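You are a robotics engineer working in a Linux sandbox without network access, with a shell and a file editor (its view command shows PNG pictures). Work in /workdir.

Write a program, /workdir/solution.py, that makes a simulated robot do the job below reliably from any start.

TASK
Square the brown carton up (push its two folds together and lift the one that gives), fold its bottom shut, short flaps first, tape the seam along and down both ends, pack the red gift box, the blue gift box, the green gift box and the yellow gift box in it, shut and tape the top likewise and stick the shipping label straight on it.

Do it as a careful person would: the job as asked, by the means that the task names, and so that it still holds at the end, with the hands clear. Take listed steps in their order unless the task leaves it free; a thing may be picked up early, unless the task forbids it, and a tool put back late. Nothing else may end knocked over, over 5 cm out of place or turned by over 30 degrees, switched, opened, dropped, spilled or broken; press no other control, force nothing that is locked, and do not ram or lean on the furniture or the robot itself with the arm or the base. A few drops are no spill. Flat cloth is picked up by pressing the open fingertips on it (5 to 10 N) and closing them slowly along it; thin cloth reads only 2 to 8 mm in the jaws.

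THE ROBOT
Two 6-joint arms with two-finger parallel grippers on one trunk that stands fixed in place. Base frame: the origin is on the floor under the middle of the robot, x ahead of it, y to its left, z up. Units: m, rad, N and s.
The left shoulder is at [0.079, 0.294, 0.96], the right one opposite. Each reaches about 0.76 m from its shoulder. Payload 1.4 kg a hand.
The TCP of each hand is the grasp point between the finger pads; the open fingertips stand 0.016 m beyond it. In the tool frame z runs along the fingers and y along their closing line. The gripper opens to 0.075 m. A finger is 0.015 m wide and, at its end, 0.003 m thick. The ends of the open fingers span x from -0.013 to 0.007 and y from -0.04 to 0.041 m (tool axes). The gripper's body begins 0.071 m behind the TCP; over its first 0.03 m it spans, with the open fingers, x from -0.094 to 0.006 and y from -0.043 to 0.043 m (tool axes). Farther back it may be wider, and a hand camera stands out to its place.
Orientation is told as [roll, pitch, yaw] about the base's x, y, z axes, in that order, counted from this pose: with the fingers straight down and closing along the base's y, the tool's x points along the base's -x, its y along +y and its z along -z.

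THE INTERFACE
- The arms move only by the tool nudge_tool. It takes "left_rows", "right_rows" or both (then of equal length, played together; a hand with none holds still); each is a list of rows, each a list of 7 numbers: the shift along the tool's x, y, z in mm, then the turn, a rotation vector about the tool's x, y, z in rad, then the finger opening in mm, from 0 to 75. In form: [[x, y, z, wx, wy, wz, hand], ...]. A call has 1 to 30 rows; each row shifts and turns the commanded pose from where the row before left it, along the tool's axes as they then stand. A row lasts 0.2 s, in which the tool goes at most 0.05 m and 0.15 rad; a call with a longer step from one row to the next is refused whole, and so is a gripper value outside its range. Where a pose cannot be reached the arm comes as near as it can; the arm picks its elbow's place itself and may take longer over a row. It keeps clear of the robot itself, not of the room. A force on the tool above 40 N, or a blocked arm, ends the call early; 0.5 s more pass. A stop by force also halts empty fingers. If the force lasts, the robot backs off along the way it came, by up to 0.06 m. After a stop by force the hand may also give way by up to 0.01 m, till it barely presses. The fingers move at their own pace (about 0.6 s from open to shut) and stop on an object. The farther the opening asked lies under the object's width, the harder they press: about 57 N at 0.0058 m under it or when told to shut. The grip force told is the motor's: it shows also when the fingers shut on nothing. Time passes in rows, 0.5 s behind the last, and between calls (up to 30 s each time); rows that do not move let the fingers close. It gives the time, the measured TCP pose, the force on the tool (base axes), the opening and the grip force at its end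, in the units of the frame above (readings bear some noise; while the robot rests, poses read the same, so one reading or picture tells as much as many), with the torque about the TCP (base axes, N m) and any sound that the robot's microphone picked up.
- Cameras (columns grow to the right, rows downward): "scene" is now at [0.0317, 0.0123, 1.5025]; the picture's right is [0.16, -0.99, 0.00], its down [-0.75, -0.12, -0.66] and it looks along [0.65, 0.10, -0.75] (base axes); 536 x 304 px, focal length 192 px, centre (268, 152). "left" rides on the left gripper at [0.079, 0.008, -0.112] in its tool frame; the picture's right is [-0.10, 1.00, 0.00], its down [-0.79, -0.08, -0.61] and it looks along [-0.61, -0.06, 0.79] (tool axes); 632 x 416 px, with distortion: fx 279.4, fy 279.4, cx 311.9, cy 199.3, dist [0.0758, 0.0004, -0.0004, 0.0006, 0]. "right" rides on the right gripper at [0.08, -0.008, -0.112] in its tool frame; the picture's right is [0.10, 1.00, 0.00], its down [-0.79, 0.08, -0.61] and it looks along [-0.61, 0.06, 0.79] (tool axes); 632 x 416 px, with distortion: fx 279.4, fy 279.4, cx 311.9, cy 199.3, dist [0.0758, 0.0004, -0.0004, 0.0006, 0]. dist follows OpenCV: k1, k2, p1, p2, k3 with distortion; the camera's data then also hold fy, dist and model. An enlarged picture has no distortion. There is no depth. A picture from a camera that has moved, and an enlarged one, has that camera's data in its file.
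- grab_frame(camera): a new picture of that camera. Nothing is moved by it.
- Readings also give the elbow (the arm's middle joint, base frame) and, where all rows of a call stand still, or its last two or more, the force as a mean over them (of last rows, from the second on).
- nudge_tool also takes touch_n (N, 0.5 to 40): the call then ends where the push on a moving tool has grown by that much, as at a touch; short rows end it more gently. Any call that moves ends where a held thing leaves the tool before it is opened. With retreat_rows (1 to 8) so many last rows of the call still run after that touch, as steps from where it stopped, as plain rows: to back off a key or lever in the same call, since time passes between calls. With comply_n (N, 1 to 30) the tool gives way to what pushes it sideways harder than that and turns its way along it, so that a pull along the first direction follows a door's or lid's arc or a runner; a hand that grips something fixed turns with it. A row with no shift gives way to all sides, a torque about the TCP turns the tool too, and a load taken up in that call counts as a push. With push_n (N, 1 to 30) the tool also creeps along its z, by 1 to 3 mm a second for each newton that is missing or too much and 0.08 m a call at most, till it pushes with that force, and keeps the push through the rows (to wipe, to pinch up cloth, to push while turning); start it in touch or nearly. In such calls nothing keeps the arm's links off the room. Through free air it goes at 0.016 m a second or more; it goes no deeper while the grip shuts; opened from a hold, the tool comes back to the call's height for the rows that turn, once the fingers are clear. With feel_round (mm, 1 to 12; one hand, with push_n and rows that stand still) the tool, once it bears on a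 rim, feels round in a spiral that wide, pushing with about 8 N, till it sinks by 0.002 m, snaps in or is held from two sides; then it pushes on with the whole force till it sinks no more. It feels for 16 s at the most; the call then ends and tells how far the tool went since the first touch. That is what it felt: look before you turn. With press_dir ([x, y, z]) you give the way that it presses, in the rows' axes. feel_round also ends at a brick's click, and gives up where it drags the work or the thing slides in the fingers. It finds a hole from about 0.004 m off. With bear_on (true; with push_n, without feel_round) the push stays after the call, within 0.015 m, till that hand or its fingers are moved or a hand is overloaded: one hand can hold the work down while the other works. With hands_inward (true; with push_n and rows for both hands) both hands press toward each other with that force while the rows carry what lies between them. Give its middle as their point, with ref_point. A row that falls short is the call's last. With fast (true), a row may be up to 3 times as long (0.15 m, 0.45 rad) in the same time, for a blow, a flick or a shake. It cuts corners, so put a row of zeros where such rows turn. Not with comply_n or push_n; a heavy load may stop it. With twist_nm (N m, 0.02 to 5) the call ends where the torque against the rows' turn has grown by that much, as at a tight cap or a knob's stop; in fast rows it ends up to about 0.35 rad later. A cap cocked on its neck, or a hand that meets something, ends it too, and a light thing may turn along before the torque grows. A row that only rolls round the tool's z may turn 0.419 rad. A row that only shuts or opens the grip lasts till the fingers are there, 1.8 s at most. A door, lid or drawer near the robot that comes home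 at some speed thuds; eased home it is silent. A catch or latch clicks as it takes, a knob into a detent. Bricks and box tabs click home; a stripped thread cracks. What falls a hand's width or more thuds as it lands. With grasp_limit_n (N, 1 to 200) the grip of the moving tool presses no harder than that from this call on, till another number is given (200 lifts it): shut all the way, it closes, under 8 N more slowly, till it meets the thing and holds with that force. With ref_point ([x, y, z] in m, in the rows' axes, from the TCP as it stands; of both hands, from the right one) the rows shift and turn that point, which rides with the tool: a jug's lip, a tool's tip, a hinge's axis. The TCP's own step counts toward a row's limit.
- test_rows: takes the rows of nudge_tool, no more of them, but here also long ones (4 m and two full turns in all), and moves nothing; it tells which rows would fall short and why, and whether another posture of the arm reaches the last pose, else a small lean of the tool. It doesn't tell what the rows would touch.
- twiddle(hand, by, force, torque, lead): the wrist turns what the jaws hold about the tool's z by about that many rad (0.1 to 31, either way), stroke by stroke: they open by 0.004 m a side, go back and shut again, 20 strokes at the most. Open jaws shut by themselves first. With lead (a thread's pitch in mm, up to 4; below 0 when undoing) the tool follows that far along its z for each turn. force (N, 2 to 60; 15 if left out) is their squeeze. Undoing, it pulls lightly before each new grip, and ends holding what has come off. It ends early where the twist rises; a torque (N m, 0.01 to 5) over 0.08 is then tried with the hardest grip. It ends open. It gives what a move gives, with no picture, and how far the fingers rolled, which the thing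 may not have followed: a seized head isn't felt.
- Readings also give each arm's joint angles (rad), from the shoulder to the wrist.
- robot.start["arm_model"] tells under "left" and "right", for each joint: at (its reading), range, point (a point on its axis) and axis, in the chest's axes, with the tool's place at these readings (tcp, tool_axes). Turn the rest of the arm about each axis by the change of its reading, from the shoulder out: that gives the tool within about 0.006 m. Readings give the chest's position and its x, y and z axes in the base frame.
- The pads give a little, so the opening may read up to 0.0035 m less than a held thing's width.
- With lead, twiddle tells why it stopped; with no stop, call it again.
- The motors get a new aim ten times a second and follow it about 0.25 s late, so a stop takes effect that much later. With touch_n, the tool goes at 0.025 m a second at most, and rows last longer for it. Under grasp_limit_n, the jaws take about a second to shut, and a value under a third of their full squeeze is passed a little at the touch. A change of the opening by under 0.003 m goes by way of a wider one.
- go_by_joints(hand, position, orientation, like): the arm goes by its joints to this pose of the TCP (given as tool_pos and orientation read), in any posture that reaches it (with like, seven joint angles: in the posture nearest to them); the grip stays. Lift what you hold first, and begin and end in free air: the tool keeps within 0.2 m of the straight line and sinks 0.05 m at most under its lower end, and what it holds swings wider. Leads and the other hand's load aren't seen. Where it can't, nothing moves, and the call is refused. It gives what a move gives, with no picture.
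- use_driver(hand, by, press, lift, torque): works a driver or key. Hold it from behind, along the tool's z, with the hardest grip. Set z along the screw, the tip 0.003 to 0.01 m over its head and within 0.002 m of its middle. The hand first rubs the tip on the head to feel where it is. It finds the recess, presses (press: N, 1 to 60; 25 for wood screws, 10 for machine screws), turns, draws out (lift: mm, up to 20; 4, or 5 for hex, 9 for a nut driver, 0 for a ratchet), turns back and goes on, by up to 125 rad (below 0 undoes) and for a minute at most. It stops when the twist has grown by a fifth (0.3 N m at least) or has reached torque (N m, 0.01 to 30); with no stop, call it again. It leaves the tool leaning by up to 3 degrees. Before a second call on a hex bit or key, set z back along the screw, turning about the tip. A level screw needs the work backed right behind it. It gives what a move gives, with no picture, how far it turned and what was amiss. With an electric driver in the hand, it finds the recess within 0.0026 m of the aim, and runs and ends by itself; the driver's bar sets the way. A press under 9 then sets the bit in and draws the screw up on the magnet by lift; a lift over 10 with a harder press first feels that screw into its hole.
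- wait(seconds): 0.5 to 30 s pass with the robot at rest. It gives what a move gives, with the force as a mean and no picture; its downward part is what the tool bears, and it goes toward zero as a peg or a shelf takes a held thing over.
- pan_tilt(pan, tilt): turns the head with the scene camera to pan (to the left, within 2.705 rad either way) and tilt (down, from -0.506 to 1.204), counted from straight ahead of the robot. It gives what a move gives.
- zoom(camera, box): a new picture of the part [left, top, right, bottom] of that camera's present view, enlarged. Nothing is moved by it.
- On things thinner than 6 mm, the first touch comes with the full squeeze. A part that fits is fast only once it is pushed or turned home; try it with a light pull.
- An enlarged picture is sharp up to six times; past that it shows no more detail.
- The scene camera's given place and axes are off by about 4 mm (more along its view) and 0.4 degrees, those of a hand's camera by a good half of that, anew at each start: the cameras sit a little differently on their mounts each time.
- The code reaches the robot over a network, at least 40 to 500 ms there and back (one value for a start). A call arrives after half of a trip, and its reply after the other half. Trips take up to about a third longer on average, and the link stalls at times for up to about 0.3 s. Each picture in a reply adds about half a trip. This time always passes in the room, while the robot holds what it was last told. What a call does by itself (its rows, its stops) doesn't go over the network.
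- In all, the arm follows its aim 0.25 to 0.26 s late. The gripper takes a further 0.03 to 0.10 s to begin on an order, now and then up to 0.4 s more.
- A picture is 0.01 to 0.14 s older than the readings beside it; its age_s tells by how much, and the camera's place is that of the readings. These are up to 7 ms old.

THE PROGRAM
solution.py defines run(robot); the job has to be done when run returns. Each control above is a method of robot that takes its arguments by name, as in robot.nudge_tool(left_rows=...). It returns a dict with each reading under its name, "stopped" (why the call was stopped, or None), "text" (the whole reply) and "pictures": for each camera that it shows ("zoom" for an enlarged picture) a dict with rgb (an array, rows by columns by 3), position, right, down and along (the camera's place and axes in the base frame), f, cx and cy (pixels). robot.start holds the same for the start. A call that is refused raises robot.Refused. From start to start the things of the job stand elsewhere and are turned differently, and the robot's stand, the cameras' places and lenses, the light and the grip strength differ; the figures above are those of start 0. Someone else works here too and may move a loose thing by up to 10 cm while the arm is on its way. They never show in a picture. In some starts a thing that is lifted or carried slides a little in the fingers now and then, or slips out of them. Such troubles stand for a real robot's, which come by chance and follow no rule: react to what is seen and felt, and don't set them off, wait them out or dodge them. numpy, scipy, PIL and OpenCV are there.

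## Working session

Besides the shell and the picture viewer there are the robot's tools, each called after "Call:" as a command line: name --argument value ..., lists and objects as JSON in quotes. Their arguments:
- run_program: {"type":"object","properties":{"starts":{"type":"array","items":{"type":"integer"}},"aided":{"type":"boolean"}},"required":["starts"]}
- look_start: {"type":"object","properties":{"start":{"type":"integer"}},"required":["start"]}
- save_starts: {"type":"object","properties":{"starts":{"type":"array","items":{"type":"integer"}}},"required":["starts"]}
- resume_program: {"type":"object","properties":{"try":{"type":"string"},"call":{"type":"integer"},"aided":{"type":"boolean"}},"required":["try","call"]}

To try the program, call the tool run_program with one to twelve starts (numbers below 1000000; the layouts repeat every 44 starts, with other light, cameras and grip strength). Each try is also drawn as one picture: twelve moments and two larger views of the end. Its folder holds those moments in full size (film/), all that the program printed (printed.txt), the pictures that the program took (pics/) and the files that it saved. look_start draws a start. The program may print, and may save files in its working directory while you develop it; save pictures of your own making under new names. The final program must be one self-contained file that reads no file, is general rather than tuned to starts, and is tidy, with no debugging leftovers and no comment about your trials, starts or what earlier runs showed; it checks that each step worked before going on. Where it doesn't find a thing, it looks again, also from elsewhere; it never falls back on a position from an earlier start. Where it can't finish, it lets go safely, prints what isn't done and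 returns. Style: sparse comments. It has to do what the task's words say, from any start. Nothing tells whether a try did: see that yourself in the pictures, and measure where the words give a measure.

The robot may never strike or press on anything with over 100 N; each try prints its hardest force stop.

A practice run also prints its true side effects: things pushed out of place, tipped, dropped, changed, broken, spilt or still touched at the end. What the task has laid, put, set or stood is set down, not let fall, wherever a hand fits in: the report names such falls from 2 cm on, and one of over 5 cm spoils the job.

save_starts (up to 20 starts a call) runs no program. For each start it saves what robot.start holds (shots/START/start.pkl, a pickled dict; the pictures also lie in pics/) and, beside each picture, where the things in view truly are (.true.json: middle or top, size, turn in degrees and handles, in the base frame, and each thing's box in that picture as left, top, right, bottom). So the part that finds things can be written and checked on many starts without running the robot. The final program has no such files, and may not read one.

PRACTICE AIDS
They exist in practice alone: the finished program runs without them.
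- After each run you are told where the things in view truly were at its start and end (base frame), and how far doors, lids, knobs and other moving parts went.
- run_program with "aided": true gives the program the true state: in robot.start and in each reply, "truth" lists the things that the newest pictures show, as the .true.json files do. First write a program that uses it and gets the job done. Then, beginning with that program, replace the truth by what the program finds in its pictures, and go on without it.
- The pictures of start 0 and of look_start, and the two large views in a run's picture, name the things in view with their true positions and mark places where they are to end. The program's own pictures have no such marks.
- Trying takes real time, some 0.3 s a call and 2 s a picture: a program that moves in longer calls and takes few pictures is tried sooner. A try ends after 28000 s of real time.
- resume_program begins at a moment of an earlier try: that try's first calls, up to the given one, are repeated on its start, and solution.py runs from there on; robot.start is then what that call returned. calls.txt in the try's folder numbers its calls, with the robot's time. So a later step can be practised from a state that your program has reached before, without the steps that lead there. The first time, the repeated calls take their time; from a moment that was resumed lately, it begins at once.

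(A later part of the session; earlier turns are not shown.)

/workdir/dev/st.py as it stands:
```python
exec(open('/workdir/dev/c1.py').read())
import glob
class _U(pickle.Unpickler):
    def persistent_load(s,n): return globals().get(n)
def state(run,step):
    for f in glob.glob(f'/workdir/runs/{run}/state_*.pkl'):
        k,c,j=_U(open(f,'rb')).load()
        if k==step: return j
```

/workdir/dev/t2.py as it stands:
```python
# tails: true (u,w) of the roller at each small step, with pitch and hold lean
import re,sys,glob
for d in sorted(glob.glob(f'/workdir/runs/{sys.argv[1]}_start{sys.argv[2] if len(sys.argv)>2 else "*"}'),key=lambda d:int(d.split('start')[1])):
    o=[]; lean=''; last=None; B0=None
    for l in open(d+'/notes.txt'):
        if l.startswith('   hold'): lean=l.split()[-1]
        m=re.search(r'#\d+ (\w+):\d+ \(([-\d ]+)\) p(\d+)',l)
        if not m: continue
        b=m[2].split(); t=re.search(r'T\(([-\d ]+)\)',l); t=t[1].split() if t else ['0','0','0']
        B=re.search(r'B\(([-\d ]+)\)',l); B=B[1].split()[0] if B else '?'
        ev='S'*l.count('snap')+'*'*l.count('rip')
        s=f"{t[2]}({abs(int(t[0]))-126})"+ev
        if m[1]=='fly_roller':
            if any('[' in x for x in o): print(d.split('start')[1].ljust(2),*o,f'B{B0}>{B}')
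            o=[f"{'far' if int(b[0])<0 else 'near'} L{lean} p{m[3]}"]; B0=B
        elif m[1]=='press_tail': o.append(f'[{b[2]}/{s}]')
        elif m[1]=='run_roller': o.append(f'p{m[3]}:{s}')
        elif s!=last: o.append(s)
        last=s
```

Call:
run_program --starts '[1,6,9,10,12,14,15,19,16,17]' --aided true

```text
start 1: the program ran to its end; ended at 743 s after 379 calls; force stops 0; side effects: none; picture: runs/053_start1/film.png
truly, at the start (base frame, m): brown carton middle [0.46, -0.015, 0.742], turned -90.0 degrees; red gift box middle [0.641, 0.076, 0.756], turned -118.0 degrees; brown carton inside top [0.42, -0.015, 0.818], turned -90.0 degrees; blue gift box middle [0.428, 0.309, 0.756], turned 133.0 degrees; green gift box middle [0.363, 0.186, 0.756], turned -14.0 degrees; yellow gift box middle [0.493, 0.156, 0.756], turned -106.0 degrees; shipping label middle [0.68, -0.37, 0.815], turned -90.0 degrees; brown carton back bottom flap middle [0.376, -0.165, 0.751], turned to 0.0 degrees (shut 90.0, open 0.0); brown carton front bottom flap middle [0.376, -0.015, 0.742], turned to 0.0 degrees (shut 90.0, open 0.0); brown carton left bottom flap middle [0.38, 0.02, 0.748], turned to 0.0 degrees (shut 90.0, open 0.0); brown carton back wall middle [0.46, -0.165, 0.751], turned to 178.0 degrees (shut 90.0, open 0.0); brown carton left wall middle [0.46, 0.02, 0.748], turned to 2.0 degrees (shut 90.0, open 0.0); brown carton back top flap middle [0.544, -0.165, 0.751], turned to 0.0 degrees (shut 90.0, open 0.0); brown carton front top flap middle [0.544, -0.015, 0.742], turned to 0.0 degrees (shut 90.0, open 0.0); brown carton left top flap middle [0.54, 0.02, 0.748], turned to 0.0 degrees (shut 90.0, open 0.0)
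truly, at the end (base frame, m): red gift box middle [0.549, 0.298, 0.756], turned -89.0 degrees; brown carton inside top [0.3, -0.028, 0.901], turned -172.0 degrees; blue gift box middle [0.428, 0.309, 0.756], turned 133.0 degrees; green gift box middle [0.35, 0.459, 0.756], turned -90.0 degrees; yellow gift box middle [0.53, 0.417, 0.756], turned -150.0 degrees; shipping label middle [0.68, -0.37, 0.815], turned -90.0 degrees; brown carton back bottom flap middle [0.308, -0.074, 0.93], turned to 53.0 degrees (shut 90.0, open 0.0); brown carton front bottom flap middle [0.294, 0.018, 0.93], turned to 53.1 degrees (shut 90.0, open 0.0); brown carton right bottom flap middle [0.228, -0.037, 0.905], turned to 87.7 degrees (shut 90.0, open 0.0); brown carton left bottom flap middle [0.374, -0.019, 0.905], turned to 87.7 degrees (shut 90.0, open 0.0)
truly, parts that move: brown carton back bottom flap turns from 90 (shut) to 0 (open) degrees: 0 at the start, 0 to 90.3 on the way, 53 at the end; brown carton front bottom flap turns from 90 (shut) to 0 (open) degrees: 0 at the start, -0.1 to 90.2 on the way, 53.1 at the end; brown carton left bottom flap turns from 90 (shut) to 0 (open) degrees: 0 at the start, 0 to 133.5 on the way, 87.7 at the end; brown carton back wall turns from 90 (shut) to 0 (open) degrees: 178 at the start, 45 to 178 on the way, 89.3 at the end; brown carton left wall turns from 90 (shut) to 0 (open) degrees: 2 at the start, 2 to 135 on the way, 90.7 at the end; brown carton back top flap turns from 90 (shut) to 0 (open) degrees: 0 at the start, -1.5 to 2.4 on the way, 1 at the end; brown carton front top flap turns from 90 (shut) to 0 (open) degrees: 0 at the start, 0 to 3.9 on the way, 1.2 at the end; brown carton left top flap turns from 90 (shut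) to 0 (open) degrees: 0 at the start, 0 to 0 on the way, 0 at the end
Could not tape the bottom: the right hand cannot reach its work.
Could not tape the bottom: the tape does not take hold.
Could not tape the bottom: the tape does not take hold.
GAVE UP at 7

start 6: the program ran to its end; ended at 590 s after 250 calls; force stops 0; side effects: none; picture: runs/053_start6/film.png
truly, at the start (base frame, m): brown carton middle [0.51, -0.059, 0.742], turned -96.0 degrees; red gift box middle [0.704, 0.236, 0.756], turned 98.0 degrees; brown carton inside top [0.471, -0.055, 0.818], turned -96.0 degrees; blue gift box middle [0.517, 0.252, 0.756], turned 7.0 degrees; green gift box middle [0.398, 0.277, 0.756], turned -151.0 degrees; yellow gift box middle [0.704, 0.117, 0.756], turned -66.0 degrees; brown carton back bottom flap middle [0.41, -0.199, 0.751], turned to 0.0 degrees (shut 90.0, open 0.0); brown carton front bottom flap middle [0.427, -0.05, 0.742], turned to 0.0 degrees (shut 90.0, open 0.0); brown carton left bottom flap middle [0.434, -0.015, 0.748], turned to 0.0 degrees (shut 90.0, open 0.0); brown carton back wall middle [0.493, -0.208, 0.751], turned to 178.0 degrees (shut 90.0, open 0.0); brown carton left wall middle [0.514, -0.024, 0.748], turned to 2.0 degrees (shut 90.0, open 0.0); brown carton back top flap middle [0.577, -0.217, 0.751], turned to 0.0 degrees (shut 90.0, open 0.0); brown carton front top flap middle [0.593, -0.068, 0.742], turned to 0.0 degrees (shut 90.0, open 0.0); brown carton left top flap middle [0.593, -0.033, 0.748], turned to 0.0 degrees (shut 90.0, open 0.0)
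truly, at the end (base frame, m): brown carton middle [0.371, 0.069, 0.861], turned 174.0 degrees; red gift box middle [0.393, 0.456, 0.756], turned 90.0 degrees; brown carton inside top [0.362, -0.007, 0.901], turned 174.0 degrees; blue gift box middle [0.517, 0.252, 0.756], turned 7.0 degrees; green gift box middle [0.398, 0.277, 0.756], turned -151.0 degrees; yellow gift box middle [0.529, 0.412, 0.756], turned -150.0 degrees; shipping label middle [0.696, -0.305, 0.815], turned -81.0 degrees; brown carton back bottom flap middle [0.358, -0.054, 0.93], turned to 53.1 degrees (shut 90.0, open 0.0); brown carton front bottom flap middle [0.367, 0.039, 0.93], turned to 53.1 degrees (shut 90.0, open 0.0); brown carton back wall middle [0.355, -0.084, 0.861], turned to 90.0 degrees (shut 90.0, open 0.0); brown carton right bottom flap middle [0.289, 0.0, 0.905], turned to 87.2 degrees (shut 90.0, open 0.0)
truly, parts that move: brown carton back bottom flap turns from 90 (shut) to 0 (open) degrees: 0 at the start, 0 to 90.3 on the way, 53.1 at the end; brown carton front bottom flap turns from 90 (shut) to 0 (open) degrees: 0 at the start, -1.7 to 90.3 on the way, 53.1 at the end; brown carton left bottom flap turns from 90 (shut) to 0 (open) degrees: 0 at the start, 0 to 134.5 on the way, 87.2 at the end; brown carton back wall turns from 90 (shut) to 0 (open) degrees: 178 at the start, 45 to 178 on the way, 90 at the end; brown carton left wall turns from 90 (shut) to 0 (open) degrees: 2 at the start, 2 to 135 on the way, 90 at the end; brown carton back top flap turns from 90 (shut) to 0 (open) degrees: 0 at the start, -1.9 to 2.5 on the way, -0.2 at the end; brown carton front top flap turns from 90 (shut) to 0 (open) degrees: 0 at the start, 0 to 3.1 on the way, 1.7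 at the end; brown carton left top flap turns from 90 (shut) to 0 (open) degrees: 0 at the start, 0 to 0 on the way, 0 at the end
Could not tape the bottom: the right hand cannot reach its work.
Could not tape the bottom: the right hand cannot reach its work.
Could not tape the bottom: the right hand cannot reach its work.
GAVE UP at 7

start 9: the program ran to its end; ended at 776 s after 386 calls; force stops 0; side effects: none; picture: runs/053_start9/film.png
truly, at the start (base frame, m): brown carton middle [0.483, -0.001, 0.742], turned -87.0 degrees; red gift box middle [0.443, 0.246, 0.756], turned -106.0 degrees; brown carton inside top [0.444, -0.003, 0.818], turned -87.0 degrees; blue gift box middle [0.365, 0.346, 0.756], turned -105.0 degrees; green gift box middle [0.62, 0.217, 0.756], turned -6.0 degrees; yellow gift box middle [0.533, 0.431, 0.756], turned 75.0 degrees; shipping label middle [0.68, -0.32, 0.815], turned -90.0 degrees; brown carton front bottom flap middle [0.4, -0.005, 0.742], turned to 0.0 degrees (shut 90.0, open 0.0); brown carton left bottom flap middle [0.402, 0.03, 0.748], turned to 0.0 degrees (shut 90.0, open 0.0); brown carton back bottom flap middle [0.407, -0.155, 0.751], turned to 0.0 degrees (shut 90.0, open 0.0); brown carton left wall middle [0.482, 0.034, 0.748], turned to 2.0 degrees (shut 90.0, open 0.0); brown carton back wall middle [0.491, -0.15, 0.751], turned to 178.0 degrees (shut 90.0, open 0.0); brown carton left top flap middle [0.561, 0.038, 0.748], turned to 0.0 degrees (shut 90.0, open 0.0); brown carton front top flap middle [0.567, 0.003, 0.742], turned to 0.0 degrees (shut 90.0, open 0.0); brown carton back top flap middle [0.574, -0.146, 0.751], turned to 0.0 degrees (shut 90.0, open 0.0)
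truly, at the end (base frame, m): red gift box middle [0.546, 0.516, 0.756], turned -90.0 degrees; brown carton inside top [0.345, -0.028, 0.901], turned -171.0 degrees; blue gift box middle [0.365, 0.346, 0.756], turned -105.0 degrees; green gift box middle [0.432, 0.514, 0.756], turned -90.0 degrees; yellow gift box middle [0.344, 0.51, 0.756], turned 90.0 degrees; shipping label middle [0.68, -0.32, 0.815], turned -90.0 degrees; brown carton back bottom flap middle [0.345, -0.074, 0.93], turned to 53.2 degrees (shut 90.0, open 0.0); brown carton back wall middle [0.35, -0.105, 0.861], turned to 92.5 degrees (shut 90.0, open 0.0); brown carton front bottom flap middle [0.338, 0.018, 0.93], turned to 52.6 degrees (shut 90.0, open 0.0); brown carton right bottom flap middle [0.269, -0.041, 0.904], turned to 88.8 degrees (shut 90.0, open 0.0); brown carton left bottom flap middle [0.414, -0.015, 0.904], turned to 88.7 degrees (shut 90.0, open 0.0); red tape gun middle [0.487, -0.429, 0.769], turned 10.0 degrees; brown carton right wall middle [0.231, -0.045, 0.861], turned to 87.5 degrees (shut 90.0, open 0.0)
truly, parts that move: brown carton front bottom flap turns from 90 (shut) to 0 (open) degrees: 0 at the start, -0.2 to 90.3 on the way, 52.6 at the end; brown carton left bottom flap turns from 90 (shut) to 0 (open) degrees: 0 at the start, 0 to 131.2 on the way, 88.7 at the end; brown carton back bottom flap turns from 90 (shut) to 0 (open) degrees: 0 at the start, 0 to 90.3 on the way, 53.2 at the end; brown carton left wall turns from 90 (shut) to 0 (open) degrees: 2 at the start, 2 to 135 on the way, 87.5 at the end; brown carton back wall turns from 90 (shut) to 0 (open) degrees: 178 at the start, 45 to 178 on the way, 92.5 at the end; brown carton left top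 flap turns from 90 (shut) to 0 (open) degrees: 0 at the start, 0 to 0 on the way, 0 at the end; brown carton front top flap turns from 90 (shut) to 0 (open) degrees: 0 at the start, 0 to 3.5 on the way, 0.9 at the end; brown carton back top flap turns from 90 (shut) to 0 (open) degrees: 0 at the start, -1.3 to 2.6 on the way, 1.1 at the end
Could not tape the bottom: the right hand cannot reach its work.
Could not tape the bottom: the tape has parted early.
Could not tape the bottom: the tape does not take hold.
GAVE UP at 7

start 10: the program ran to its end; ended at 1020 s after 500 calls; force stops 3, the hardest at 40 N; side effects: none; picture: runs/053_start10/film.png
truly, at the start (base frame, m): brown carton middle [0.465, 0.049, 0.742], turned -85.0 degrees; red gift box middle [0.64, 0.001, 0.756], turned -116.0 degrees; brown carton inside top [0.426, 0.046, 0.818], turned -85.0 degrees; blue gift box middle [0.421, 0.474, 0.756], turned -180.0 degrees; green gift box middle [0.504, 0.344, 0.756], turned -174.0 degrees; yellow gift box middle [0.407, 0.236, 0.756], turned -54.0 degrees; brown carton back bottom flap middle [0.394, -0.107, 0.751], turned to 0.0 degrees (shut 90.0, open 0.0); brown carton front bottom flap middle [0.382, 0.042, 0.742], turned to 0.0 degrees (shut 90.0, open 0.0); brown carton left bottom flap middle [0.383, 0.078, 0.748], turned to 0.0 degrees (shut 90.0, open 0.0); brown carton back wall middle [0.478, -0.1, 0.751], turned to 178.0 degrees (shut 90.0, open 0.0); brown carton left wall middle [0.463, 0.084, 0.748], turned to 2.0 degrees (shut 90.0, open 0.0); brown carton back top flap middle [0.561, -0.093, 0.751], turned to 0.0 degrees (shut 90.0, open 0.0); brown carton front top flap middle [0.549, 0.056,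 0.742], turned to 0.0 degrees (shut 90.0, open 0.0); brown carton left top flap middle [0.542, 0.091, 0.748], turned to 0.0 degrees (shut 90.0, open 0.0)
truly, at the end (base frame, m): brown carton middle [0.337, 0.024, 0.787], turned 100.0 degrees; red gift box middle [0.438, -0.016, 0.763], turned -172.0 degrees; green gift box middle [0.45, 0.07, 0.762], turned -169.0 degrees; yellow gift box middle [0.376, 0.059, 0.762], turned -169.0 degrees; shipping label middle [0.691, -0.281, 0.815], turned -110.0 degrees; brown carton right top flap middle [0.393, 0.146, 0.867], turned to 1.5 degrees (shut 90.0, open 0.0); brown carton left top flap middle [0.432, -0.073, 0.867], turned to 1.5 degrees (shut 90.0, open 0.0); red tape gun middle [0.446, -0.43, 0.769], turned -6.0 degrees; brown carton right wall middle [0.393, 0.146, 0.787], turned to 91.0 degrees (shut 90.0, open 0.0); brown carton front top flap middle [0.336, 0.024, 0.871], turned to -1.1 degrees (shut 90.0, open 0.0)
truly, parts that move: brown carton back bottom flap turns from 90 (shut) to 0 (open) degrees: 0 at the start, 0 to 90.3 on the way, 89.9 at the end; brown carton front bottom flap turns from 90 (shut) to 0 (open) degrees: 0 at the start, -0.2 to 90.3 on the way, 89.9 at the end; brown carton left bottom flap turns from 90 (shut) to 0 (open) degrees: 0 at the start, 0 to 134 on the way, 89.7 at the end; brown carton back wall turns from 90 (shut) to 0 (open) degrees: 178 at the start, 45 to 178 on the way, 89 at the end; brown carton left wall turns from 90 (shut) to 0 (open) degrees: 2 at the start, 2 to 135 on the way, 91 at the end; brown carton back top flap turns from 90 (shut) to 0 (open) degrees: 0 at the start, -1.3 to 46.7 on the way, 14.7 at the end; brown carton front top flap turns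 from 90 (shut) to 0 (open) degrees: 0 at the start, -1.5 to 3.8 on the way, -1.1 at the end; brown carton left top flap turns from 90 (shut) to 0 (open) degrees: 0 at the start, -2.4 to 2.2 on the way, 1.5 at the end
Could not tape the bottom: the right hand cannot reach its work.
Could not fold the top's short flaps: a move was stopped (stopped in row 11 (left hand): the force on the tool passed its limit at 40 N (the readings are from after the stop); the commanded pose is now the measured one).
Could not fold the top's short flaps: a move was stopped (stopped in row 11 (left hand): the force on the tool passed its limit at 40 N (the readings are from after the stop); the commanded pose is now the measured one).
Could not fold the top's short flaps: a move was stopped (stopped in row 11 (left hand): the force on the tool passed its limit at 40 N (the readings are from after the stop); the commanded pose is now the measured one).
GAVE UP at 15

start 12: the program ran to its end; ended at 807 s after 401 calls; force stops 0; side effects: none; picture: runs/053_start12/film.png
truly, at the start (base frame, m): brown carton middle [0.395, 0.011, 0.742], turned -54.0 degrees; red gift box middle [0.597, 0.286, 0.756], turned -5.0 degrees; brown carton inside top [0.363, -0.012, 0.818], turned -54.0 degrees; blue gift box middle [0.408, 0.386, 0.756], turned 61.0 degrees; green gift box middle [0.578, 0.137, 0.756], turned -175.0 degrees; yellow gift box middle [0.453, 0.242, 0.756], turned 13.0 degrees; shipping label middle [0.705, -0.258, 0.815], turned -104.0 degrees; brown carton front bottom flap middle [0.327, -0.038, 0.742], turned to 0.0 degrees (shut 90.0, open 0.0); brown carton left bottom flap middle [0.31, -0.007, 0.748], turned to 0.0 degrees (shut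 90.0, open 0.0); brown carton back bottom flap middle [0.415, -0.159, 0.751], turned to 0.0 degrees (shut 90.0, open 0.0); brown carton left wall middle [0.375, 0.04, 0.748], turned to 2.0 degrees (shut 90.0, open 0.0); brown carton back wall middle [0.483, -0.11, 0.751], turned to 178.0 degrees (shut 90.0, open 0.0); brown carton left top flap middle [0.439, 0.087, 0.748], turned to 0.0 degrees (shut 90.0, open 0.0); brown carton front top flap middle [0.463, 0.061, 0.742], turned to 0.0 degrees (shut 90.0, open 0.0); brown carton back top flap middle [0.551, -0.061, 0.751], turned to 0.0 degrees (shut 90.0, open 0.0)
truly, at the end (base frame, m): brown carton middle [0.272, 0.042, 0.861], turned -172.0 degrees; red gift box middle [0.53, 0.509, 0.756], turned -88.0 degrees; brown carton inside top [0.283, -0.034, 0.901], turned -172.0 degrees; blue gift box middle [0.408, 0.378, 0.756], turned 61.0 degrees; green gift box middle [0.296, 0.406, 0.756], turned 90.0 degrees; yellow gift box middle [0.289, 0.51, 0.756], turned 90.0 degrees; shipping label middle [0.705, -0.258, 0.815], turned -104.0 degrees; brown carton back bottom flap middle [0.29, -0.08, 0.93], turned to 53.0 degrees (shut 90.0, open 0.0); brown carton front bottom flap middle [0.276, 0.011, 0.93], turned to 53.0 degrees (shut 90.0, open 0.0); brown carton right bottom flap middle [0.21, -0.045, 0.905], turned to 87.4 degrees (shut 90.0, open 0.0); brown carton left bottom flap middle [0.356, -0.024, 0.905], turned to 87.4 degrees (shut 90.0, open 0.0)
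truly, parts that move: brown carton front bottom flap turns from 90 (shut) to 0 (open) degrees: 0 at the start, -0.3 to 90.3 on the way, 53 at the end; brown carton left bottom flap turns from 90 (shut) to 0 (open) degrees: 0 at the start, 0 to 136.1 on the way, 87.4 at the end; brown carton back bottom flap turns from 90 (shut) to 0 (open) degrees: 0 at the start, 0 to 90.3 on the way, 53 at the end; brown carton left wall turns from 90 (shut) to 0 (open) degrees: 2 at the start, 2 to 135 on the way, 90.2 at the end; brown carton back wall turns from 90 (shut) to 0 (open) degrees: 178 at the start, 45 to 178 on the way, 89.8 at the end; brown carton left top flap turns from 90 (shut) to 0 (open) degrees: 0 at the start, 0 to 0 on the way, 0 at the end; brown carton front top flap turns from 90 (shut) to 0 (open) degrees: 0 at the start, 0 to 3.9 on the way, 1.4 at the end; brown carton back top flap turns from 90 (shut) to 0 (open) degrees: 0 at the start, -1.6 to 2.4 on the way, 0.2 at the end
Could not tape the bottom: the tape does not take hold.
Could not tape the bottom: the tape does not take hold.
Could not tape the bottom: the tape does not take hold.
GAVE UP at 7

start 14: the program ran to its end; ended at 913 s after 400 calls; force stops 0; side effects: none; picture: runs/053_start14/film.png
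truly, at the start (base frame, m): brown carton middle [0.358, -0.017, 0.742], turned -113.0 degrees; red gift box middle [0.251, 0.195, 0.756], turned -155.0 degrees; brown carton inside top [0.322, -0.001, 0.818], turned -113.0 degrees; blue gift box middle [0.261, 0.391, 0.756], turned 46.0 degrees; green gift box middle [0.402, 0.288, 0.756], turned 61.0 degrees; yellow gift box middle [0.535, 0.324, 0.756], turned 74.0 degrees; shipping label middle [0.671, -0.269, 0.815], turned -92.0 degrees; brown carton front bottom flap middle [0.281, 0.017, 0.742], turned to 0.0 degrees (shut 90.0, open 0.0); brown carton back bottom flap middle [0.222, -0.121, 0.751], turned to 0.0 degrees (shut 90.0, open 0.0); brown carton left bottom flap middle [0.299, 0.047, 0.748], turned to 0.0 degrees (shut 90.0, open 0.0); brown carton back wall middle [0.299, -0.154, 0.751], turned to 178.0 degrees (shut 90.0, open 0.0); brown carton left wall middle [0.372, 0.016, 0.748], turned to 2.0 degrees (shut 90.0, open 0.0); brown carton front top flap middle [0.435, -0.05, 0.742], turned to 0.0 degrees (shut 90.0, open 0.0); brown carton back top flap middle [0.375, -0.187, 0.751], turned to 0.0 degrees (shut 90.0, open 0.0); brown carton left top flap middle [0.446, -0.016, 0.748], turned to 0.0 degrees (shut 90.0, open 0.0)
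truly, at the end (base frame, m): brown carton middle [0.318, 0.046, 0.861], turned -173.0 degrees; red gift box middle [0.555, 0.507, 0.756], turned -90.0 degrees; brown carton inside top [0.328, -0.03, 0.901], turned -173.0 degrees; blue gift box middle [0.261, 0.391, 0.756], turned 46.0 degrees; green gift box middle [0.279, 0.504, 0.756], turned 91.0 degrees; yellow gift box middle [0.485, 0.334, 0.756], turned 78.0 degrees; shipping label middle [0.671, -0.269, 0.815], turned -92.0 degrees; brown carton back bottom flap middle [0.328, -0.077, 0.93], turned to 53.2 degrees (shut 90.0, open 0.0); brown carton back wall middle [0.331, -0.107, 0.861], turned to 92.5 degrees (shut 90.0, open 0.0); brown carton right bottom flap middle [0.252, -0.042, 0.904], turned to 88.8 degrees (shut 90.0, open 0.0); brown carton front bottom flap middle [0.322, 0.016, 0.93], turned to 52.7 degrees (shut 90.0, open 0.0); brown carton left bottom flap middle [0.398, -0.02, 0.904], turned to 88.8 degrees (shut 90.0, open 0.0); red tape gun middle [0.473, -0.456, 0.769], turned 2.0 degrees
truly, parts that move: brown carton front bottom flap turns from 90 (shut) to 0 (open) degrees: 0 at the start, -0.6 to 89.3 on the way, 52.7 at the end; brown carton back bottom flap turns from 90 (shut) to 0 (open) degrees: 0 at the start, 0 to 90.3 on the way, 53.2 at the end; brown carton left bottom flap turns from 90 (shut) to 0 (open) degrees: 0 at the start, 0 to 137.1 on the way, 88.8 at the end; brown carton back wall turns from 90 (shut) to 0 (open) degrees: 178 at the start, 45 to 178 on the way, 92.5 at the end; brown carton left wall turns from 90 (shut) to 0 (open) degrees: 2 at the start, 2 to 135 on the way, 87.5 at the end; brown carton front top flap turns from 90 (shut) to 0 (open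) degrees: 0 at the start, -1.2 to 3.1 on the way, 0.7 at the end; brown carton back top flap turns from 90 (shut) to 0 (open) degrees: 0 at the start, -0.9 to 3.8 on the way, 1.2 at the end; brown carton left top flap turns from 90 (shut) to 0 (open) degrees: 0 at the start, 0 to 0 on the way, 0 at the end
Could not tape the bottom: the tape does not take hold.
Could not tape the bottom: the tape does not take hold.
Could not tape the bottom: the tape does not take hold.
GAVE UP at 7

start 15: the program ran to its end; ended at 1473 s after 640 calls; force stops 0; side effects: none; picture: runs/053_start15/film.png
truly, at the start (base frame, m): brown carton middle [0.43, -0.125, 0.742], turned -87.0 degrees; red gift box middle [0.334, 0.204, 0.756], turned -107.0 degrees; brown carton inside top [0.391, -0.127, 0.818], turned -87.0 degrees; blue gift box middle [0.352, 0.327, 0.756], turned 143.0 degrees; green gift box middle [0.666, 0.028, 0.756], turned 138.0 degrees; yellow gift box middle [0.508, 0.363, 0.756], turned 138.0 degrees; shipping label middle [0.68, -0.37, 0.815], turned -90.0 degrees; brown carton front bottom flap middle [0.347, -0.129, 0.742], turned to 0.0 degrees (shut 90.0, open 0.0); brown carton left bottom flap middle [0.348, -0.094, 0.748], turned to 0.0 degrees (shut 90.0, open 0.0); brown carton back bottom flap middle [0.355, -0.279, 0.751], turned to 0.0 degrees (shut 90.0, open 0.0); brown carton left wall middle [0.428, -0.089, 0.748], turned to 2.0 degrees (shut 90.0, open 0.0); brown carton back wall middle [0.439, -0.274, 0.751], turned to 178.0 degrees (shut 90.0, open 0.0); brown carton front top flap middle [0.514, -0.12, 0.742], turned to 0.0 degrees (shut 90.0, open 0.0); brown carton left top flap middle [0.508,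 -0.085, 0.748], turned to 0.0 degrees (shut 90.0, open 0.0); brown carton back top flap middle [0.523, -0.269, 0.751], turned to 0.0 degrees (shut 90.0, open 0.0); red tape gun middle [0.484, -0.481, 0.769], turned 10.0 degrees
truly, at the end (base frame, m): brown carton middle [0.371, 0.074, 0.787], turned 19.0 degrees; yellow gift box middle [0.411, 0.038, 0.762], turned -69.0 degrees; shipping label middle [0.407, -0.025, 0.835], turned -70.0 degrees
truly, parts that move: brown carton front bottom flap turns from 90 (shut) to 0 (open) degrees: 0 at the start, 0 to 90.3 on the way, 90 at the end; brown carton left bottom flap turns from 90 (shut) to 0 (open) degrees: 0 at the start, 0 to 135.1 on the way, 89.7 at the end; brown carton back bottom flap turns from 90 (shut) to 0 (open) degrees: 0 at the start, 0 to 90.3 on the way, 90 at the end; brown carton left wall turns from 90 (shut) to 0 (open) degrees: 2 at the start, 2 to 135 on the way, 90.5 at the end; brown carton back wall turns from 90 (shut) to 0 (open) degrees: 178 at the start, 45 to 178 on the way, 89.5 at the end; brown carton front top flap turns from 90 (shut) to 0 (open) degrees: 0 at the start, -1.9 to 90.3 on the way, 90.2 at the end; brown carton left top flap turns from 90 (shut) to 0 (open) degrees: 0 at the start, -3 to 119 on the way, 89.9 at the end; brown carton back top flap turns from 90 (shut) to 0 (open) degrees: 0 at the start, -1.5 to 90.3 on the way, 90.2 at the end
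Could not tape the bottom: the right hand cannot reach its work.

start 19: the program ran to its end; ended at 671 s after 344 calls; force stops 0; side effects: none; picture: runs/053_start19/film.png
truly, at the start (base frame, m): brown carton middle [0.452, 0.032, 0.742], turned -59.0 degrees; red gift box middle [0.376, 0.362, 0.756], turned 80.0 degrees; brown carton inside top [0.418, 0.012, 0.818], turned -59.0 degrees; blue gift box middle [0.423, 0.517, 0.756], turned -86.0 degrees; green gift box middle [0.584, 0.3, 0.756], turned 147.0 degrees; yellow gift box middle [0.56, 0.471, 0.756], turned -171.0 degrees; shipping label middle [0.696, -0.289, 0.815], turned -84.0 degrees; brown carton left bottom flap middle [0.365, 0.021, 0.748], turned to 0.0 degrees (shut 90.0, open 0.0); brown carton front bottom flap middle [0.379, -0.011, 0.742], turned to 0.0 degrees (shut 90.0, open 0.0); brown carton left wall middle [0.434, 0.062, 0.748], turned to 2.0 degrees (shut 90.0, open 0.0); brown carton back bottom flap middle [0.456, -0.14, 0.751], turned to 0.0 degrees (shut 90.0, open 0.0); brown carton left top flap middle [0.502, 0.103, 0.748], turned to 0.0 degrees (shut 90.0, open 0.0); brown carton front top flap middle [0.524, 0.074, 0.742], turned to 0.0 degrees (shut 90.0, open 0.0); brown carton back wall middle [0.528, -0.097, 0.751], turned to 178.0 degrees (shut 90.0, open 0.0); brown carton back top flap middle [0.6, -0.055, 0.751], turned to 0.0 degrees (shut 90.0, open 0.0)
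truly, at the end (base frame, m): brown carton middle [0.293, 0.046, 0.861], turned -172.0 degrees; red gift box middle [0.376, 0.362, 0.756], turned 80.0 degrees; brown carton inside top [0.303, -0.03, 0.901], turned -172.0 degrees; blue gift box middle [0.423, 0.517, 0.756], turned -86.0 degrees; green gift box middle [0.584, 0.3, 0.756], turned 147.0 degrees; yellow gift box middle [0.56, 0.471, 0.756], turned -171.0 degrees; shipping label middle [0.696, -0.289, 0.815], turned -84.0 degrees; brown carton back bottom flap middle [0.311, -0.076, 0.93], turned to 53.0 degrees (shut 90.0, open 0.0); brown carton back wall middle [0.316, -0.106, 0.861], turned to 89.6 degrees (shut 90.0, open 0.0); brown carton front bottom flap middle [0.297, 0.015, 0.93], turned to 53.0 degrees (shut 90.0, open 0.0); brown carton right bottom flap middle [0.231, -0.04, 0.905], turned to 87.6 degrees (shut 90.0, open 0.0); brown carton left bottom flap middle [0.377, -0.02, 0.905], turned to 87.6 degrees (shut 90.0, open 0.0); red tape gun middle [0.469, -0.43, 0.769], turned 11.0 degrees
truly, parts that move: brown carton left bottom flap turns from 90 (shut) to 0 (open) degrees: 0 at the start, 0 to 134.1 on the way, 87.6 at the end; brown carton front bottom flap turns from 90 (shut) to 0 (open) degrees: 0 at the start, -0.6 to 90.1 on the way, 53 at the end; brown carton left wall turns from 90 (shut) to 0 (open) degrees: 2 at the start, 2 to 135 on the way, 90.4 at the end; brown carton back bottom flap turns from 90 (shut) to 0 (open) degrees: 0 at the start, 0 to 90.3 on the way, 53 at the end; brown carton left top flap turns from 90 (shut) to 0 (open) degrees: 0 at the start, 0 to 0 on the way, 0 at the end; brown carton front top flap turns from 90 (shut) to 0 (open) degrees: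 0 at the start, 0 to 3.5 on the way, 0.9 at the end; brown carton back wall turns from 90 (shut) to 0 (open) degrees: 178 at the start, 45 to 178 on the way, 89.6 at the end; brown carton back top flap turns from 90 (shut) to 0 (open) degrees: 0 at the start, -0.9 to 2.6 on the way, 1.2 at the end
Could not tape the bottom: the tape does not take hold.
Could not tape the bottom: the tape does not take hold.
Could not tape the bottom: the tape does not take hold.
GAVE UP at 7

start 16: the program ran to its end; ended at 844 s after 420 calls; force stops 0; side effects: none; picture: runs/053_start16/film.png
truly, at the start (base frame, m): brown carton middle [0.374, 0.057, 0.742], turned -14.0 degrees; red gift box middle [0.616, 0.304, 0.756], turned -86.0 degrees; brown carton inside top [0.364, 0.019, 0.818], turned -14.0 degrees; blue gift box middle [0.339, 0.305, 0.756], turned 81.0 degrees; green gift box middle [0.501, 0.222, 0.756], turned -14.0 degrees; yellow gift box middle [0.52, 0.392, 0.756], turned 78.0 degrees; shipping label middle [0.717, -0.185, 0.815], turned -100.0 degrees; brown carton left bottom flap middle [0.32, -0.011, 0.748], turned to 0.0 degrees (shut 90.0, open 0.0); brown carton front bottom flap middle [0.353, -0.024, 0.742], turned to 0.0 degrees (shut 90.0, open 0.0); brown carton left wall middle [0.34, 0.066, 0.748], turned to 2.0 degrees (shut 90.0, open 0.0); brown carton left top flap middle [0.36, 0.144, 0.748], turned to 0.0 degrees (shut 90.0, open 0.0); brown carton front top flap middle [0.395, 0.139, 0.742], turned to 0.0 degrees (shut 90.0, open 0.0); brown carton back bottom flap middle [0.499, -0.061, 0.751], turned to 0.0 degrees (shut 90.0, open 0.0); brown carton back wall middle [0.519, 0.02, 0.751], turned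 to 178.0 degrees (shut 90.0, open 0.0); brown carton back top flap middle [0.54, 0.101, 0.751], turned to 0.0 degrees (shut 90.0, open 0.0); red tape gun middle [0.493, -0.259, 0.769], turned 25.0 degrees
truly, at the end (base frame, m): red gift box middle [0.336, 0.41, 0.756], turned -90.0 degrees; brown carton inside top [0.301, -0.03, 0.901], turned -171.0 degrees; blue gift box middle [0.292, 0.514, 0.756], turned 90.0 degrees; green gift box middle [0.383, 0.517, 0.756], turned -89.0 degrees; yellow gift box middle [0.528, 0.516, 0.756], turned 0.0 degrees; shipping label middle [0.717, -0.185, 0.815], turned -100.0 degrees; brown carton back bottom flap middle [0.314, -0.075, 0.93], turned to 53.2 degrees (shut 90.0, open 0.0); brown carton back wall middle [0.319, -0.105, 0.861], turned to 87.6 degrees (shut 90.0, open 0.0); brown carton front bottom flap middle [0.293, 0.016, 0.93], turned to 52.7 degrees (shut 90.0, open 0.0); brown carton right bottom flap middle [0.231, -0.04, 0.904], turned to 88.8 degrees (shut 90.0, open 0.0); brown carton left bottom flap middle [0.377, -0.02, 0.904], turned to 88.8 degrees (shut 90.0, open 0.0); red tape gun middle [0.484, -0.263, 0.769], turned 25.0 degrees
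truly, parts that move: brown carton left bottom flap turns from 90 (shut) to 0 (open) degrees: 0 at the start, 0 to 135.4 on the way, 88.8 at the end; brown carton front bottom flap turns from 90 (shut) to 0 (open) degrees: 0 at the start, -2.4 to 88.6 on the way, 52.7 at the end; brown carton left wall turns from 90 (shut) to 0 (open) degrees: 2 at the start, 2 to 135 on the way, 92.4 at the end; brown carton left top flap turns from 90 (shut) to 0 (open) degrees: 0 at the start, 0 to 0.4 on the way, 0.2 at the end; brown carton front top flap turns from 90 (shut) to 0 (open) degrees: 0 at the start, 0 to 4.2 on the way, 1.3 at the end; brown carton back bottom flap turns from 90 (shut) to 0 (open) degrees: 0 at the start, -1.7 to 90.3 on the way, 53.2 at the end; brown carton back wall turns from 90 (shut) to 0 (open) degrees: 178 at the start, 45 to 178 on the way, 87.6 at the end; brown carton back top flap turns from 90 (shut) to 0 (open) degrees: 0 at the start, -2.6 to 2.3 on the way, 0.4 at the end
Could not tape the bottom: the tape does not take hold.
Could not tape the bottom: the tape does not take hold.
Could not tape the bottom: the tape does not take hold.
GAVE UP at 7

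start 17: the program ran to its end; ended at 1087 s after 548 calls; force stops 3, the hardest at 41 N; side effects: none; picture: runs/053_start17/film.png
truly, at the start (base frame, m): brown carton middle [0.419, -0.135, 0.742], turned -70.0 degrees; red gift box middle [0.566, 0.156, 0.756], turned -67.0 degrees; brown carton inside top [0.382, -0.148, 0.818], turned -70.0 degrees; blue gift box middle [0.446, 0.224, 0.756], turned 6.0 degrees; green gift box middle [0.331, 0.236, 0.756], turned -166.0 degrees; yellow gift box middle [0.432, 0.063, 0.756], turned -154.0 degrees; shipping label middle [0.645, -0.384, 0.815], turned -97.0 degrees; brown carton left bottom flap middle [0.332, -0.13, 0.748], turned to 0.0 degrees (shut 90.0, open 0.0); brown carton front bottom flap middle [0.341, -0.164, 0.742], turned to 0.0 degrees (shut 90.0, open 0.0); brown carton left wall middle [0.407, -0.102, 0.748], turned to 2.0 degrees (shut 90.0, open 0.0); brown carton back bottom flap middle [0.393, -0.304, 0.751], turned to 0.0 degrees (shut 90.0, open 0.0); brown carton back wall middle [0.472, -0.275, 0.751], turned to 178.0 degrees (shut 90.0, open 0.0); brown carton left top flap middle [0.482, -0.074, 0.748], turned to 0.0 degrees (shut 90.0, open 0.0); brown carton front top flap middle [0.498, -0.105, 0.742], turned to 0.0 degrees (shut 90.0, open 0.0); brown carton back top flap middle [0.55, -0.246, 0.751], turned to 0.0 degrees (shut 90.0, open 0.0)
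truly, at the end (base frame, m): brown carton middle [0.325, 0.057, 0.787], turned 90.0 degrees; red gift box middle [0.44, 0.0, 0.763], turned 175.0 degrees; blue gift box middle [0.362, -0.002, 0.763], turned 1.0 degrees; green gift box middle [0.436, 0.084, 0.762], turned -179.0 degrees; yellow gift box middle [0.365, 0.085, 0.762], turned -178.0 degrees; shipping label middle [0.645, -0.384, 0.815], turned -97.0 degrees; brown carton right top flap middle [0.401, 0.169, 0.867], turned to 1.4 degrees (shut 90.0, open 0.0); brown carton front top flap middle [0.324, 0.057, 0.871], turned to -1.3 degrees (shut 90.0, open 0.0); brown carton right wall middle [0.401, 0.17, 0.787], turned to 89.7 degrees (shut 90.0, open 0.0); brown carton left top flap middle [0.403, -0.052, 0.867], turned to 1.5 degrees (shut 90.0, open 0.0); brown carton back top flap middle [0.471, 0.059, 0.87], turned to 12.6 degrees (shut 90.0, open 0.0)
truly, parts that move: brown carton left bottom flap turns from 90 (shut) to 0 (open) degrees: 0 at the start, 0 to 134.8 on the way, 89.7 at the end; brown carton front bottom flap turns from 90 (shut) to 0 (open) degrees: 0 at the start, -0.2 to 90.3 on the way, 89.9 at the end; brown carton left wall turns from 90 (shut) to 0 (open) degrees: 2 at the start, 2 to 135 on the way, 89.7 at the end; brown carton back bottom flap turns from 90 (shut) to 0 (open) degrees: 0 at the start, 0 to 90.3 on the way, 89.8 at the end; brown carton back wall turns from 90 (shut) to 0 (open) degrees: 178 at the start, 45 to 178 on the way, 90.3 at the end; brown carton left top flap turns from 90 (shut) to 0 (open) degrees: 0 at the start, -1.1 to 2.5 on the way, 1.5 at the end; brown carton front top flap turns from 90 (shut) to 0 (open) degrees: 0 at the start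, -2.4 to 3.2 on the way, -1.3 at the end; brown carton back top flap turns from 90 (shut) to 0 (open) degrees: 0 at the start, -1.7 to 33.9 on the way, 12.6 at the end
Could not tape the bottom: the tape does not take hold.
Could not fold the top's short flaps: a move was stopped (stopped in row 13 (left hand): the force on the tool passed its limit at 41 N (the readings are from after the stop); the commanded pose is now the measured one).
Could not fold the top's short flaps: a move was stopped (stopped in row 12 (left hand): the force on the tool passed its limit at 40 N (the readings are from after the stop); the commanded pose is now the measured one).
Could not fold the top's short flaps: a move was stopped (stopped in row 12 (left hand): the force on the tool passed its limit at 40 N (the readings are from after the stop); the commanded pose is now the measured one).
GAVE UP at 15
```

```bash
cd /workdir; for s in 1 6 9 10 12 15 17; do echo "-- $s"; grep -m1 -B0 "FAILED" runs/053_start$s/notes.txt | cut -c24-170;  grep -m1 "take_gun" runs/053_start$s/notes.txt | grep -o "B(.*y[-0-9]*"; done; python3 dev/t2.py 053 | awk '!s[$1]++' | cut -c1-200; sed -n '/== 7/,/FAILED/p' runs/053_start19/notes.txt | tail -22 | sed 's/ t180//; s/ w[0-9]* b\[.*\]//; s/d(0 0) //' | cut -c1-110
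```

```text
-- 1
Trouble('the right hand cannot reach its work') tape_seam:1642 tape_far_end:1595 inch:1567 move:377
B(399 -8 861) y14
-- 6
Trouble('the right hand cannot reach its work') tape_seam:1637 take_gun:1449 hop:430 swing:422 move:377
-- 9
Trouble('the right hand cannot reach its work') tape_seam:1642 tape_far_end:1595 inch:1567 move:377
B(399 -12 861) y14
-- 10
Trouble('the right hand cannot reach its work') tape_seam:1642 tape_far_end:1595 inch:1567 move:377
B(404 -8 861) y15
-- 12
Trouble('the tape does not take hold') tape_seam:1642 tape_far_end:1596 need_tape:1553
B(400 -11 861) y16
-- 15
Trouble('the right hand cannot reach its work') tape_seam:1642 tape_far_end:1595 inch:1567 move:377
B(400 -7 861) y15
-- 17
Trouble('the tape does not take hold') tape_seam:1642 tape_far_end:1596 need_tape:1553
B(396 -6 861) y14
1  far L19 p75 [-25/-29(1)] -28(21) -29(1) -33(-1) -35(9) -38(0) -41(0) -44(3) -48(7) -50(3) -46(12) -46(5) -40(3) -34(1) B399>362
9  far L21 p75 [-25/-24(-1)*] -34(0) -31(-1) -35(-1) -35(-2) -38(-1) -40(-1) -47(-1) -38(-2) -33(-2) -26(-2) -31(0) -25(0) B399>375
10 far L22 p75 [-26/-28(-2)*] -38(0) -32(-1) -32(-2) -43(-1) -45(0) -47(0) -50(-1) -54(-1) -43(-1) -38(0) -33(-1) -27(1) B405>366
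12 far L20 p73 [-28/-26(-2)] -27(-2) -27(-3) -28(0) -30(0) -30(-1) -30(-2) -38(-3) -39(-2) -40(-2) -44(-1) -42(-1) -37(-1) -31(-2) -26(-3) -20(-1) -16(-2) B400>352
14 far L21 p73 [-34/-35(0)] -34(-2) -34(0) -35(0) -37(-3) -37(-1) -41(-1) -46(0) -44(-1) -41(-1) -33(-1) -23(-1) -19(-1) B400>364
15 far L21 p73 [-30/-32(0)] -34(0) -34(-2) -37(-2) -42(0) -46(-1) -50(-2) -49(-1) -40(-3) -32(-1) -27(-1) B401>364
16 far L23 p73 [-27/-31(-2)] -34(0) -34(-1) -37(-1) -42(0) -47(-2) -52(0) -40(-1) -36(-3) -29(-1) -22(0) B405>367
17 far L20 p74 [-23/-21(-2)] -20(-1) -20(-2) -23(-1) -25(-2) -33(-1) -36(3) -40(-1) -44(-1) -46(-1) -50(-2) -39(-1) -30(-2) -22(1) -17(-1) -8(-1) B396>359
19 far L21 p73 [-27/-28(-1)] -28(0) -30(0) -31(-2) -32(1) -33(-2) -34(-2) -37(-2) -46(-1) -50(0) -49(-1) -46(-1) -38(-1) -30(0) -23(-2) B402>367
   hold (-39 -18 -20) 21
 #173 fly_roller:1557 (-138 3 -24) p73 T(-134 4 -27) B(402 -7 861) y16
   > stopped in row 3 (left hand): the arm was blocked (hand on something outside); the commanded pose is now 
 #176 bear_down:1560 l(402 -27 930) e(4 -5 6) F(-1 0 3) w75 B(402 -8 861) y16
   > stopped in row 6 (left hand): the arm was blocked (hand on something outside); the commanded pose is now 
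 #179 bear_down:1560 l(405 -23 931) e(4 -5 6) F(-0 0 2) w75 B(402 -8 861) y16
 #180 press_tail:1574 (-101 -4 -27) p82 T(-125 -1 -28) B(378 -11 861) y13
 #181 inch:1567 (-100 -4 -26) p82 T(-126 -2 -28) B(378 -11 861) y13
 #182 inch:1567 (-99 -4 -28) p83 T(-126 -1 -30) B(377 -11 861) y13
 #183 inch:1567 (-98 -4 -29) p83 T(-124 -1 -31) B(376 -11 861) y13
 #184 inch:1567 (-98 -4 -29) p83 T(-127 -1 -32) B(375 -11 861) y13
 #185 inch:1567 (-98 -4 -30) p82 T(-124 -8 -33) B(375 -11 861) y13
 #186 inch:1567 (-98 -4 -31) p82 T(-124 -8 -34) B(375 -11 861) y13
 #187 inch:1567 (-96 -2 -36) p83 T(-124 -5 -37) B(374 -11 861) y13
 #188 inch:1567 (-94 -1 -44) p83 T(-125 3 -46) B(372 -12 861) y13
 #189 inch:1567 (-93 -0 -48) p83 T(-126 4 -50) B(371 -12 861) y13
 #190 inch:1567 (-92 -0 -47) p84 T(-125 4 -49) B(370 -12 861) y13
 #191 inch:1567 (-90 0 -44) p85 T(-125 5 -46) B(368 -12 861) y13
 #192 inch:1567 (-89 0 -36) p85 T(-125 5 -38) B(367 -12 861) y13
 #193 inch:1567 (-90 0 -28) p85 T(-126 5 -30) B(367 -12 861) y13
 #194 inch:1567 (-90 0 -20) p85 T(-124 5 -23) B(367 -12 861) y13
FAILED tape the bottom Trouble('the tape does not take hold') tape_seam:1642 tape_far_end:1596 need_tape:1553
```

```bash
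cd /workdir; cat dev/k10.py; grep -h "blocked" -B1 runs/053_start*/notes.txt | grep blocked | sed 's/(left.*//' | sort | uniq -c; grep -h "bear_down" runs/053_start{9,10,15,17}/notes.txt | cut -c1-70 | head -40; python3 dev/t2.py 053 | grep "^1[057] " | cut -c1-220
```

```text
exec(open('/workdir/dev/st.py').read())
import collections
D=collections.defaultdict(list)
for d in sorted(glob.glob(f'runs/{sys.argv[1]}_start*')):
    M=list(loadall(d+'/moves.pkl'))
    for i,m in enumerate(M):
        for s in m['rows']:
            a=m['arms'][s]; p,r=apart(a['command'],a['told']); dq=abs(joints_for(s,a['command'])-a['q']).max()
            D[m['by'],s].append((p*1000,r,dq,d.split('start')[1],m['call']))
for k,v in sorted(D.items(),key=lambda kv:-max(x[0] for x in kv[1]))[:22]:
    A=np.array([x[:3] for x in v]); print(k,len(v),'mm med %.0f max %.0f | deg med %.1f max %.1f | dq %.3f'%(np.median(A[:,0]),A[:,0].max(),np.median(A[:,1]),A[:,1].max(),A[:,2].max()),max(v)[3:])
     23    > stopped in row 3 
     22    > stopped in row 6 
 #216 bear_down:1560 l(405 -20 929) e(6 -6 8) F(-1 1 2) w75 B(399 -12 
 #219 bear_down:1560 l(407 -17 928) e(4 -4 6) F(0 -0 3) w75 B(399 -10 
 #283 bear_down:1560 l(380 -26 928) e(6 -7 9) F(-0 -1 2) w75 B(374 -17
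 #286 bear_down:1560 l(380 -16 923) e(3 -3 4) F(-1 0 3) w75 B(374 -16 
 #299 bear_down:1560 l(378 -15 922) e(1 -2 3) F(2 -2 8) w75 B(362 -18 
 #354 bear_down:1560 l(371 -34 928) e(4 -6 7) F(0 0 3) w75 B(364 -25 8
 #357 bear_down:1560 l(370 -31 926) e(4 -5 6) F(-1 1 4) w75 B(364 -24 
 #203 bear_down:1560 l(402 -23 931) e(6 -6 9) F(0 -0 3) w75 B(404 -8 8
 #206 bear_down:1560 l(401 -22 930) e(5 -5 7) F(0 0 2) w75 B(404 -8 86
 #268 bear_down:1560 l(349 -19 911) e(-3 2 -5) F(-1 0 17) w75 B(366 -1
 #284 bear_down:1560 l(352 -19 912) e(-0 3 -4) F(0 1 10) w75 B(366 -19
 #310 bear_down:1560 l(407 5 912) e(-6 3 -3) F(2 1 15) w40 B(367 -23 8
 #322 bear_down:1560 l(408 5 912) e(-5 2 -3) F(-1 1 16) w40 B(367 -23 
 #216 bear_down:1560 l(399 -19 931) e(6 -6 9) F(-0 1 3) w75 B(400 -8 8
 #219 bear_down:1560 l(399 -19 931) e(5 -6 7) F(-0 -0 4) w75 B(400 -8 
 #283 bear_down:1560 l(363 -30 932) e(5 -6 8) F(-0 1 3) w75 B(364 -14 
 #284 bear_down:1560 l(351 -13 912) e(0 5 -4) F(-1 -0 16) w75 B(363 -1
 #298 bear_down:1560 l(352 -12 913) e(1 7 -3) F(1 0 10) w75 B(363 -14 
 #324 bear_down:1560 l(407 9 914) e(-4 2 -1) F(2 2 18) w40 B(365 -19 8
 #333 bear_down:1560 l(407 9 913) e(-4 2 -2) F(1 2 16) w40 B(365 -19 8
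 #535 bear_down:1560 l(409 -5 859) e(7 -6 8) F(0 -1 3) w74 B(410 6 787
 #538 bear_down:1560 l(408 -5 858) e(6 -7 8) F(0 -0 2) w74 B(410 6 787
 #553 bear_down:1560 l(399 3 848) e(-3 1 -2) F(-0 -1 9) w74 B(397 2 78
 #579 bear_down:1560 l(433 34 840) e(-7 4 -2) F(0 2 19) w40 B(397 2 78
 #592 bear_down:1560 l(434 34 839) e(-6 4 -3) F(-2 2 17) w40 B(397 2 7
 #243 bear_down:1560 l(406 -20 931) e(6 -6 8) F(1 -0 3) w74 B(396 -7 8
 #246 bear_down:1560 l(405 -16 930) e(5 -5 7) F(-1 -0 2) w74 B(396 -6 
 #312 bear_down:1560 l(353 -14 910) e(-1 5 -6) F(-1 -1 18) w75 B(359 -
 #325 bear_down:1560 l(356 -13 911) e(2 6 -5) F(0 0 12) w75 B(359 -19 
 #351 bear_down:1560 l(413 9 913) e(-2 3 -2) F(2 2 17) w40 B(360 -22 8
 #368 bear_down:1560 l(414 9 912) e(-1 3 -3) F(0 3 16) w40 B(362 -23 8
10 far L22 p75 [-26/-28(-2)*] -38(0) -32(-1) -32(-2) -43(-1) -45(0) -47(0) -50(-1) -54(-1) -43(-1) -38(0) -33(-1) -27(1) B405>366
10 far L20 p77 [-18/-20(-2)*] -20(-2) -27(-2) -31(-3) -32(-2) -35(0) -38(-2) -43(-2)* -34(-2)* -30(0) -23(0) -20(-1) -13(-2)* B366>366
10 near L21 p39 [-24/-24(1)*] -26(2) -29(0) -31(0) -33(0) -36(1) -39(2) -43(1)* p45:-48(0) p47:-45(0) p50:-45(3)S B367>367
15 far L21 p73 [-30/-32(0)] -34(0) -34(-2) -37(-2) -42(0) -46(-1) -50(-2) -49(-1) -40(-3) -32(-1) -27(-1) B401>364
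15 far L18 p77 [-27/-28(-2)*] -37(-1) -38(-1) -37(-1) -37(-2) -38(-2) -48(-2)* -48(-3) -37(-1)* -26(0) -21(-3) B363>363
15 near L21 p39 [-26/-34(1)*] -32(0) -34(1) -36(0) -41(1)* p42:-42(1) p46:-42(-1) p48:-42(1)S B365>365
15 far L22 p73 [-28/-28(-2)*] -28(-2) -28(0) -30(0) -33(0) -35(-2) -37(-2) -40(0)* -34(1)* -33(1) -23(1) -21(0) -14(-1)* B410>397
15 near L21 p44 [-16/-17(1)*] -21(1)* -24(1) -27(1) -29(3) -30(1) -34(1) -37(3) -40(2) -42(1)* p44:-39(1)* p48:-40(2)S B397>397
17 far L20 p74 [-23/-21(-2)] -20(-1) -20(-2) -23(-1) -25(-2) -33(-1) -36(3) -40(-1) -44(-1) -46(-1) -50(-2) -39(-1) -30(-2) -22(1) -17(-1) -8(-1) B396>359
17 far L21 p77 [-21/-19(-1)*] -24(-1)* -31(-1) -33(-2) -36(-2) -40(-2)* -38(-2)* -27(-2) -16(-2)* -9(-1) B359>359
17 near L20 p41 [-17/-18(1)*] -19(1) -20(0) -21(1)* -23(0) -26(0) -29(0) -30(-1) -33(-1) -36(2) -37(2) -37(0) -37(1) p42:-38(0)* p44:-38(1) p50:-37(3)S B360>361
```

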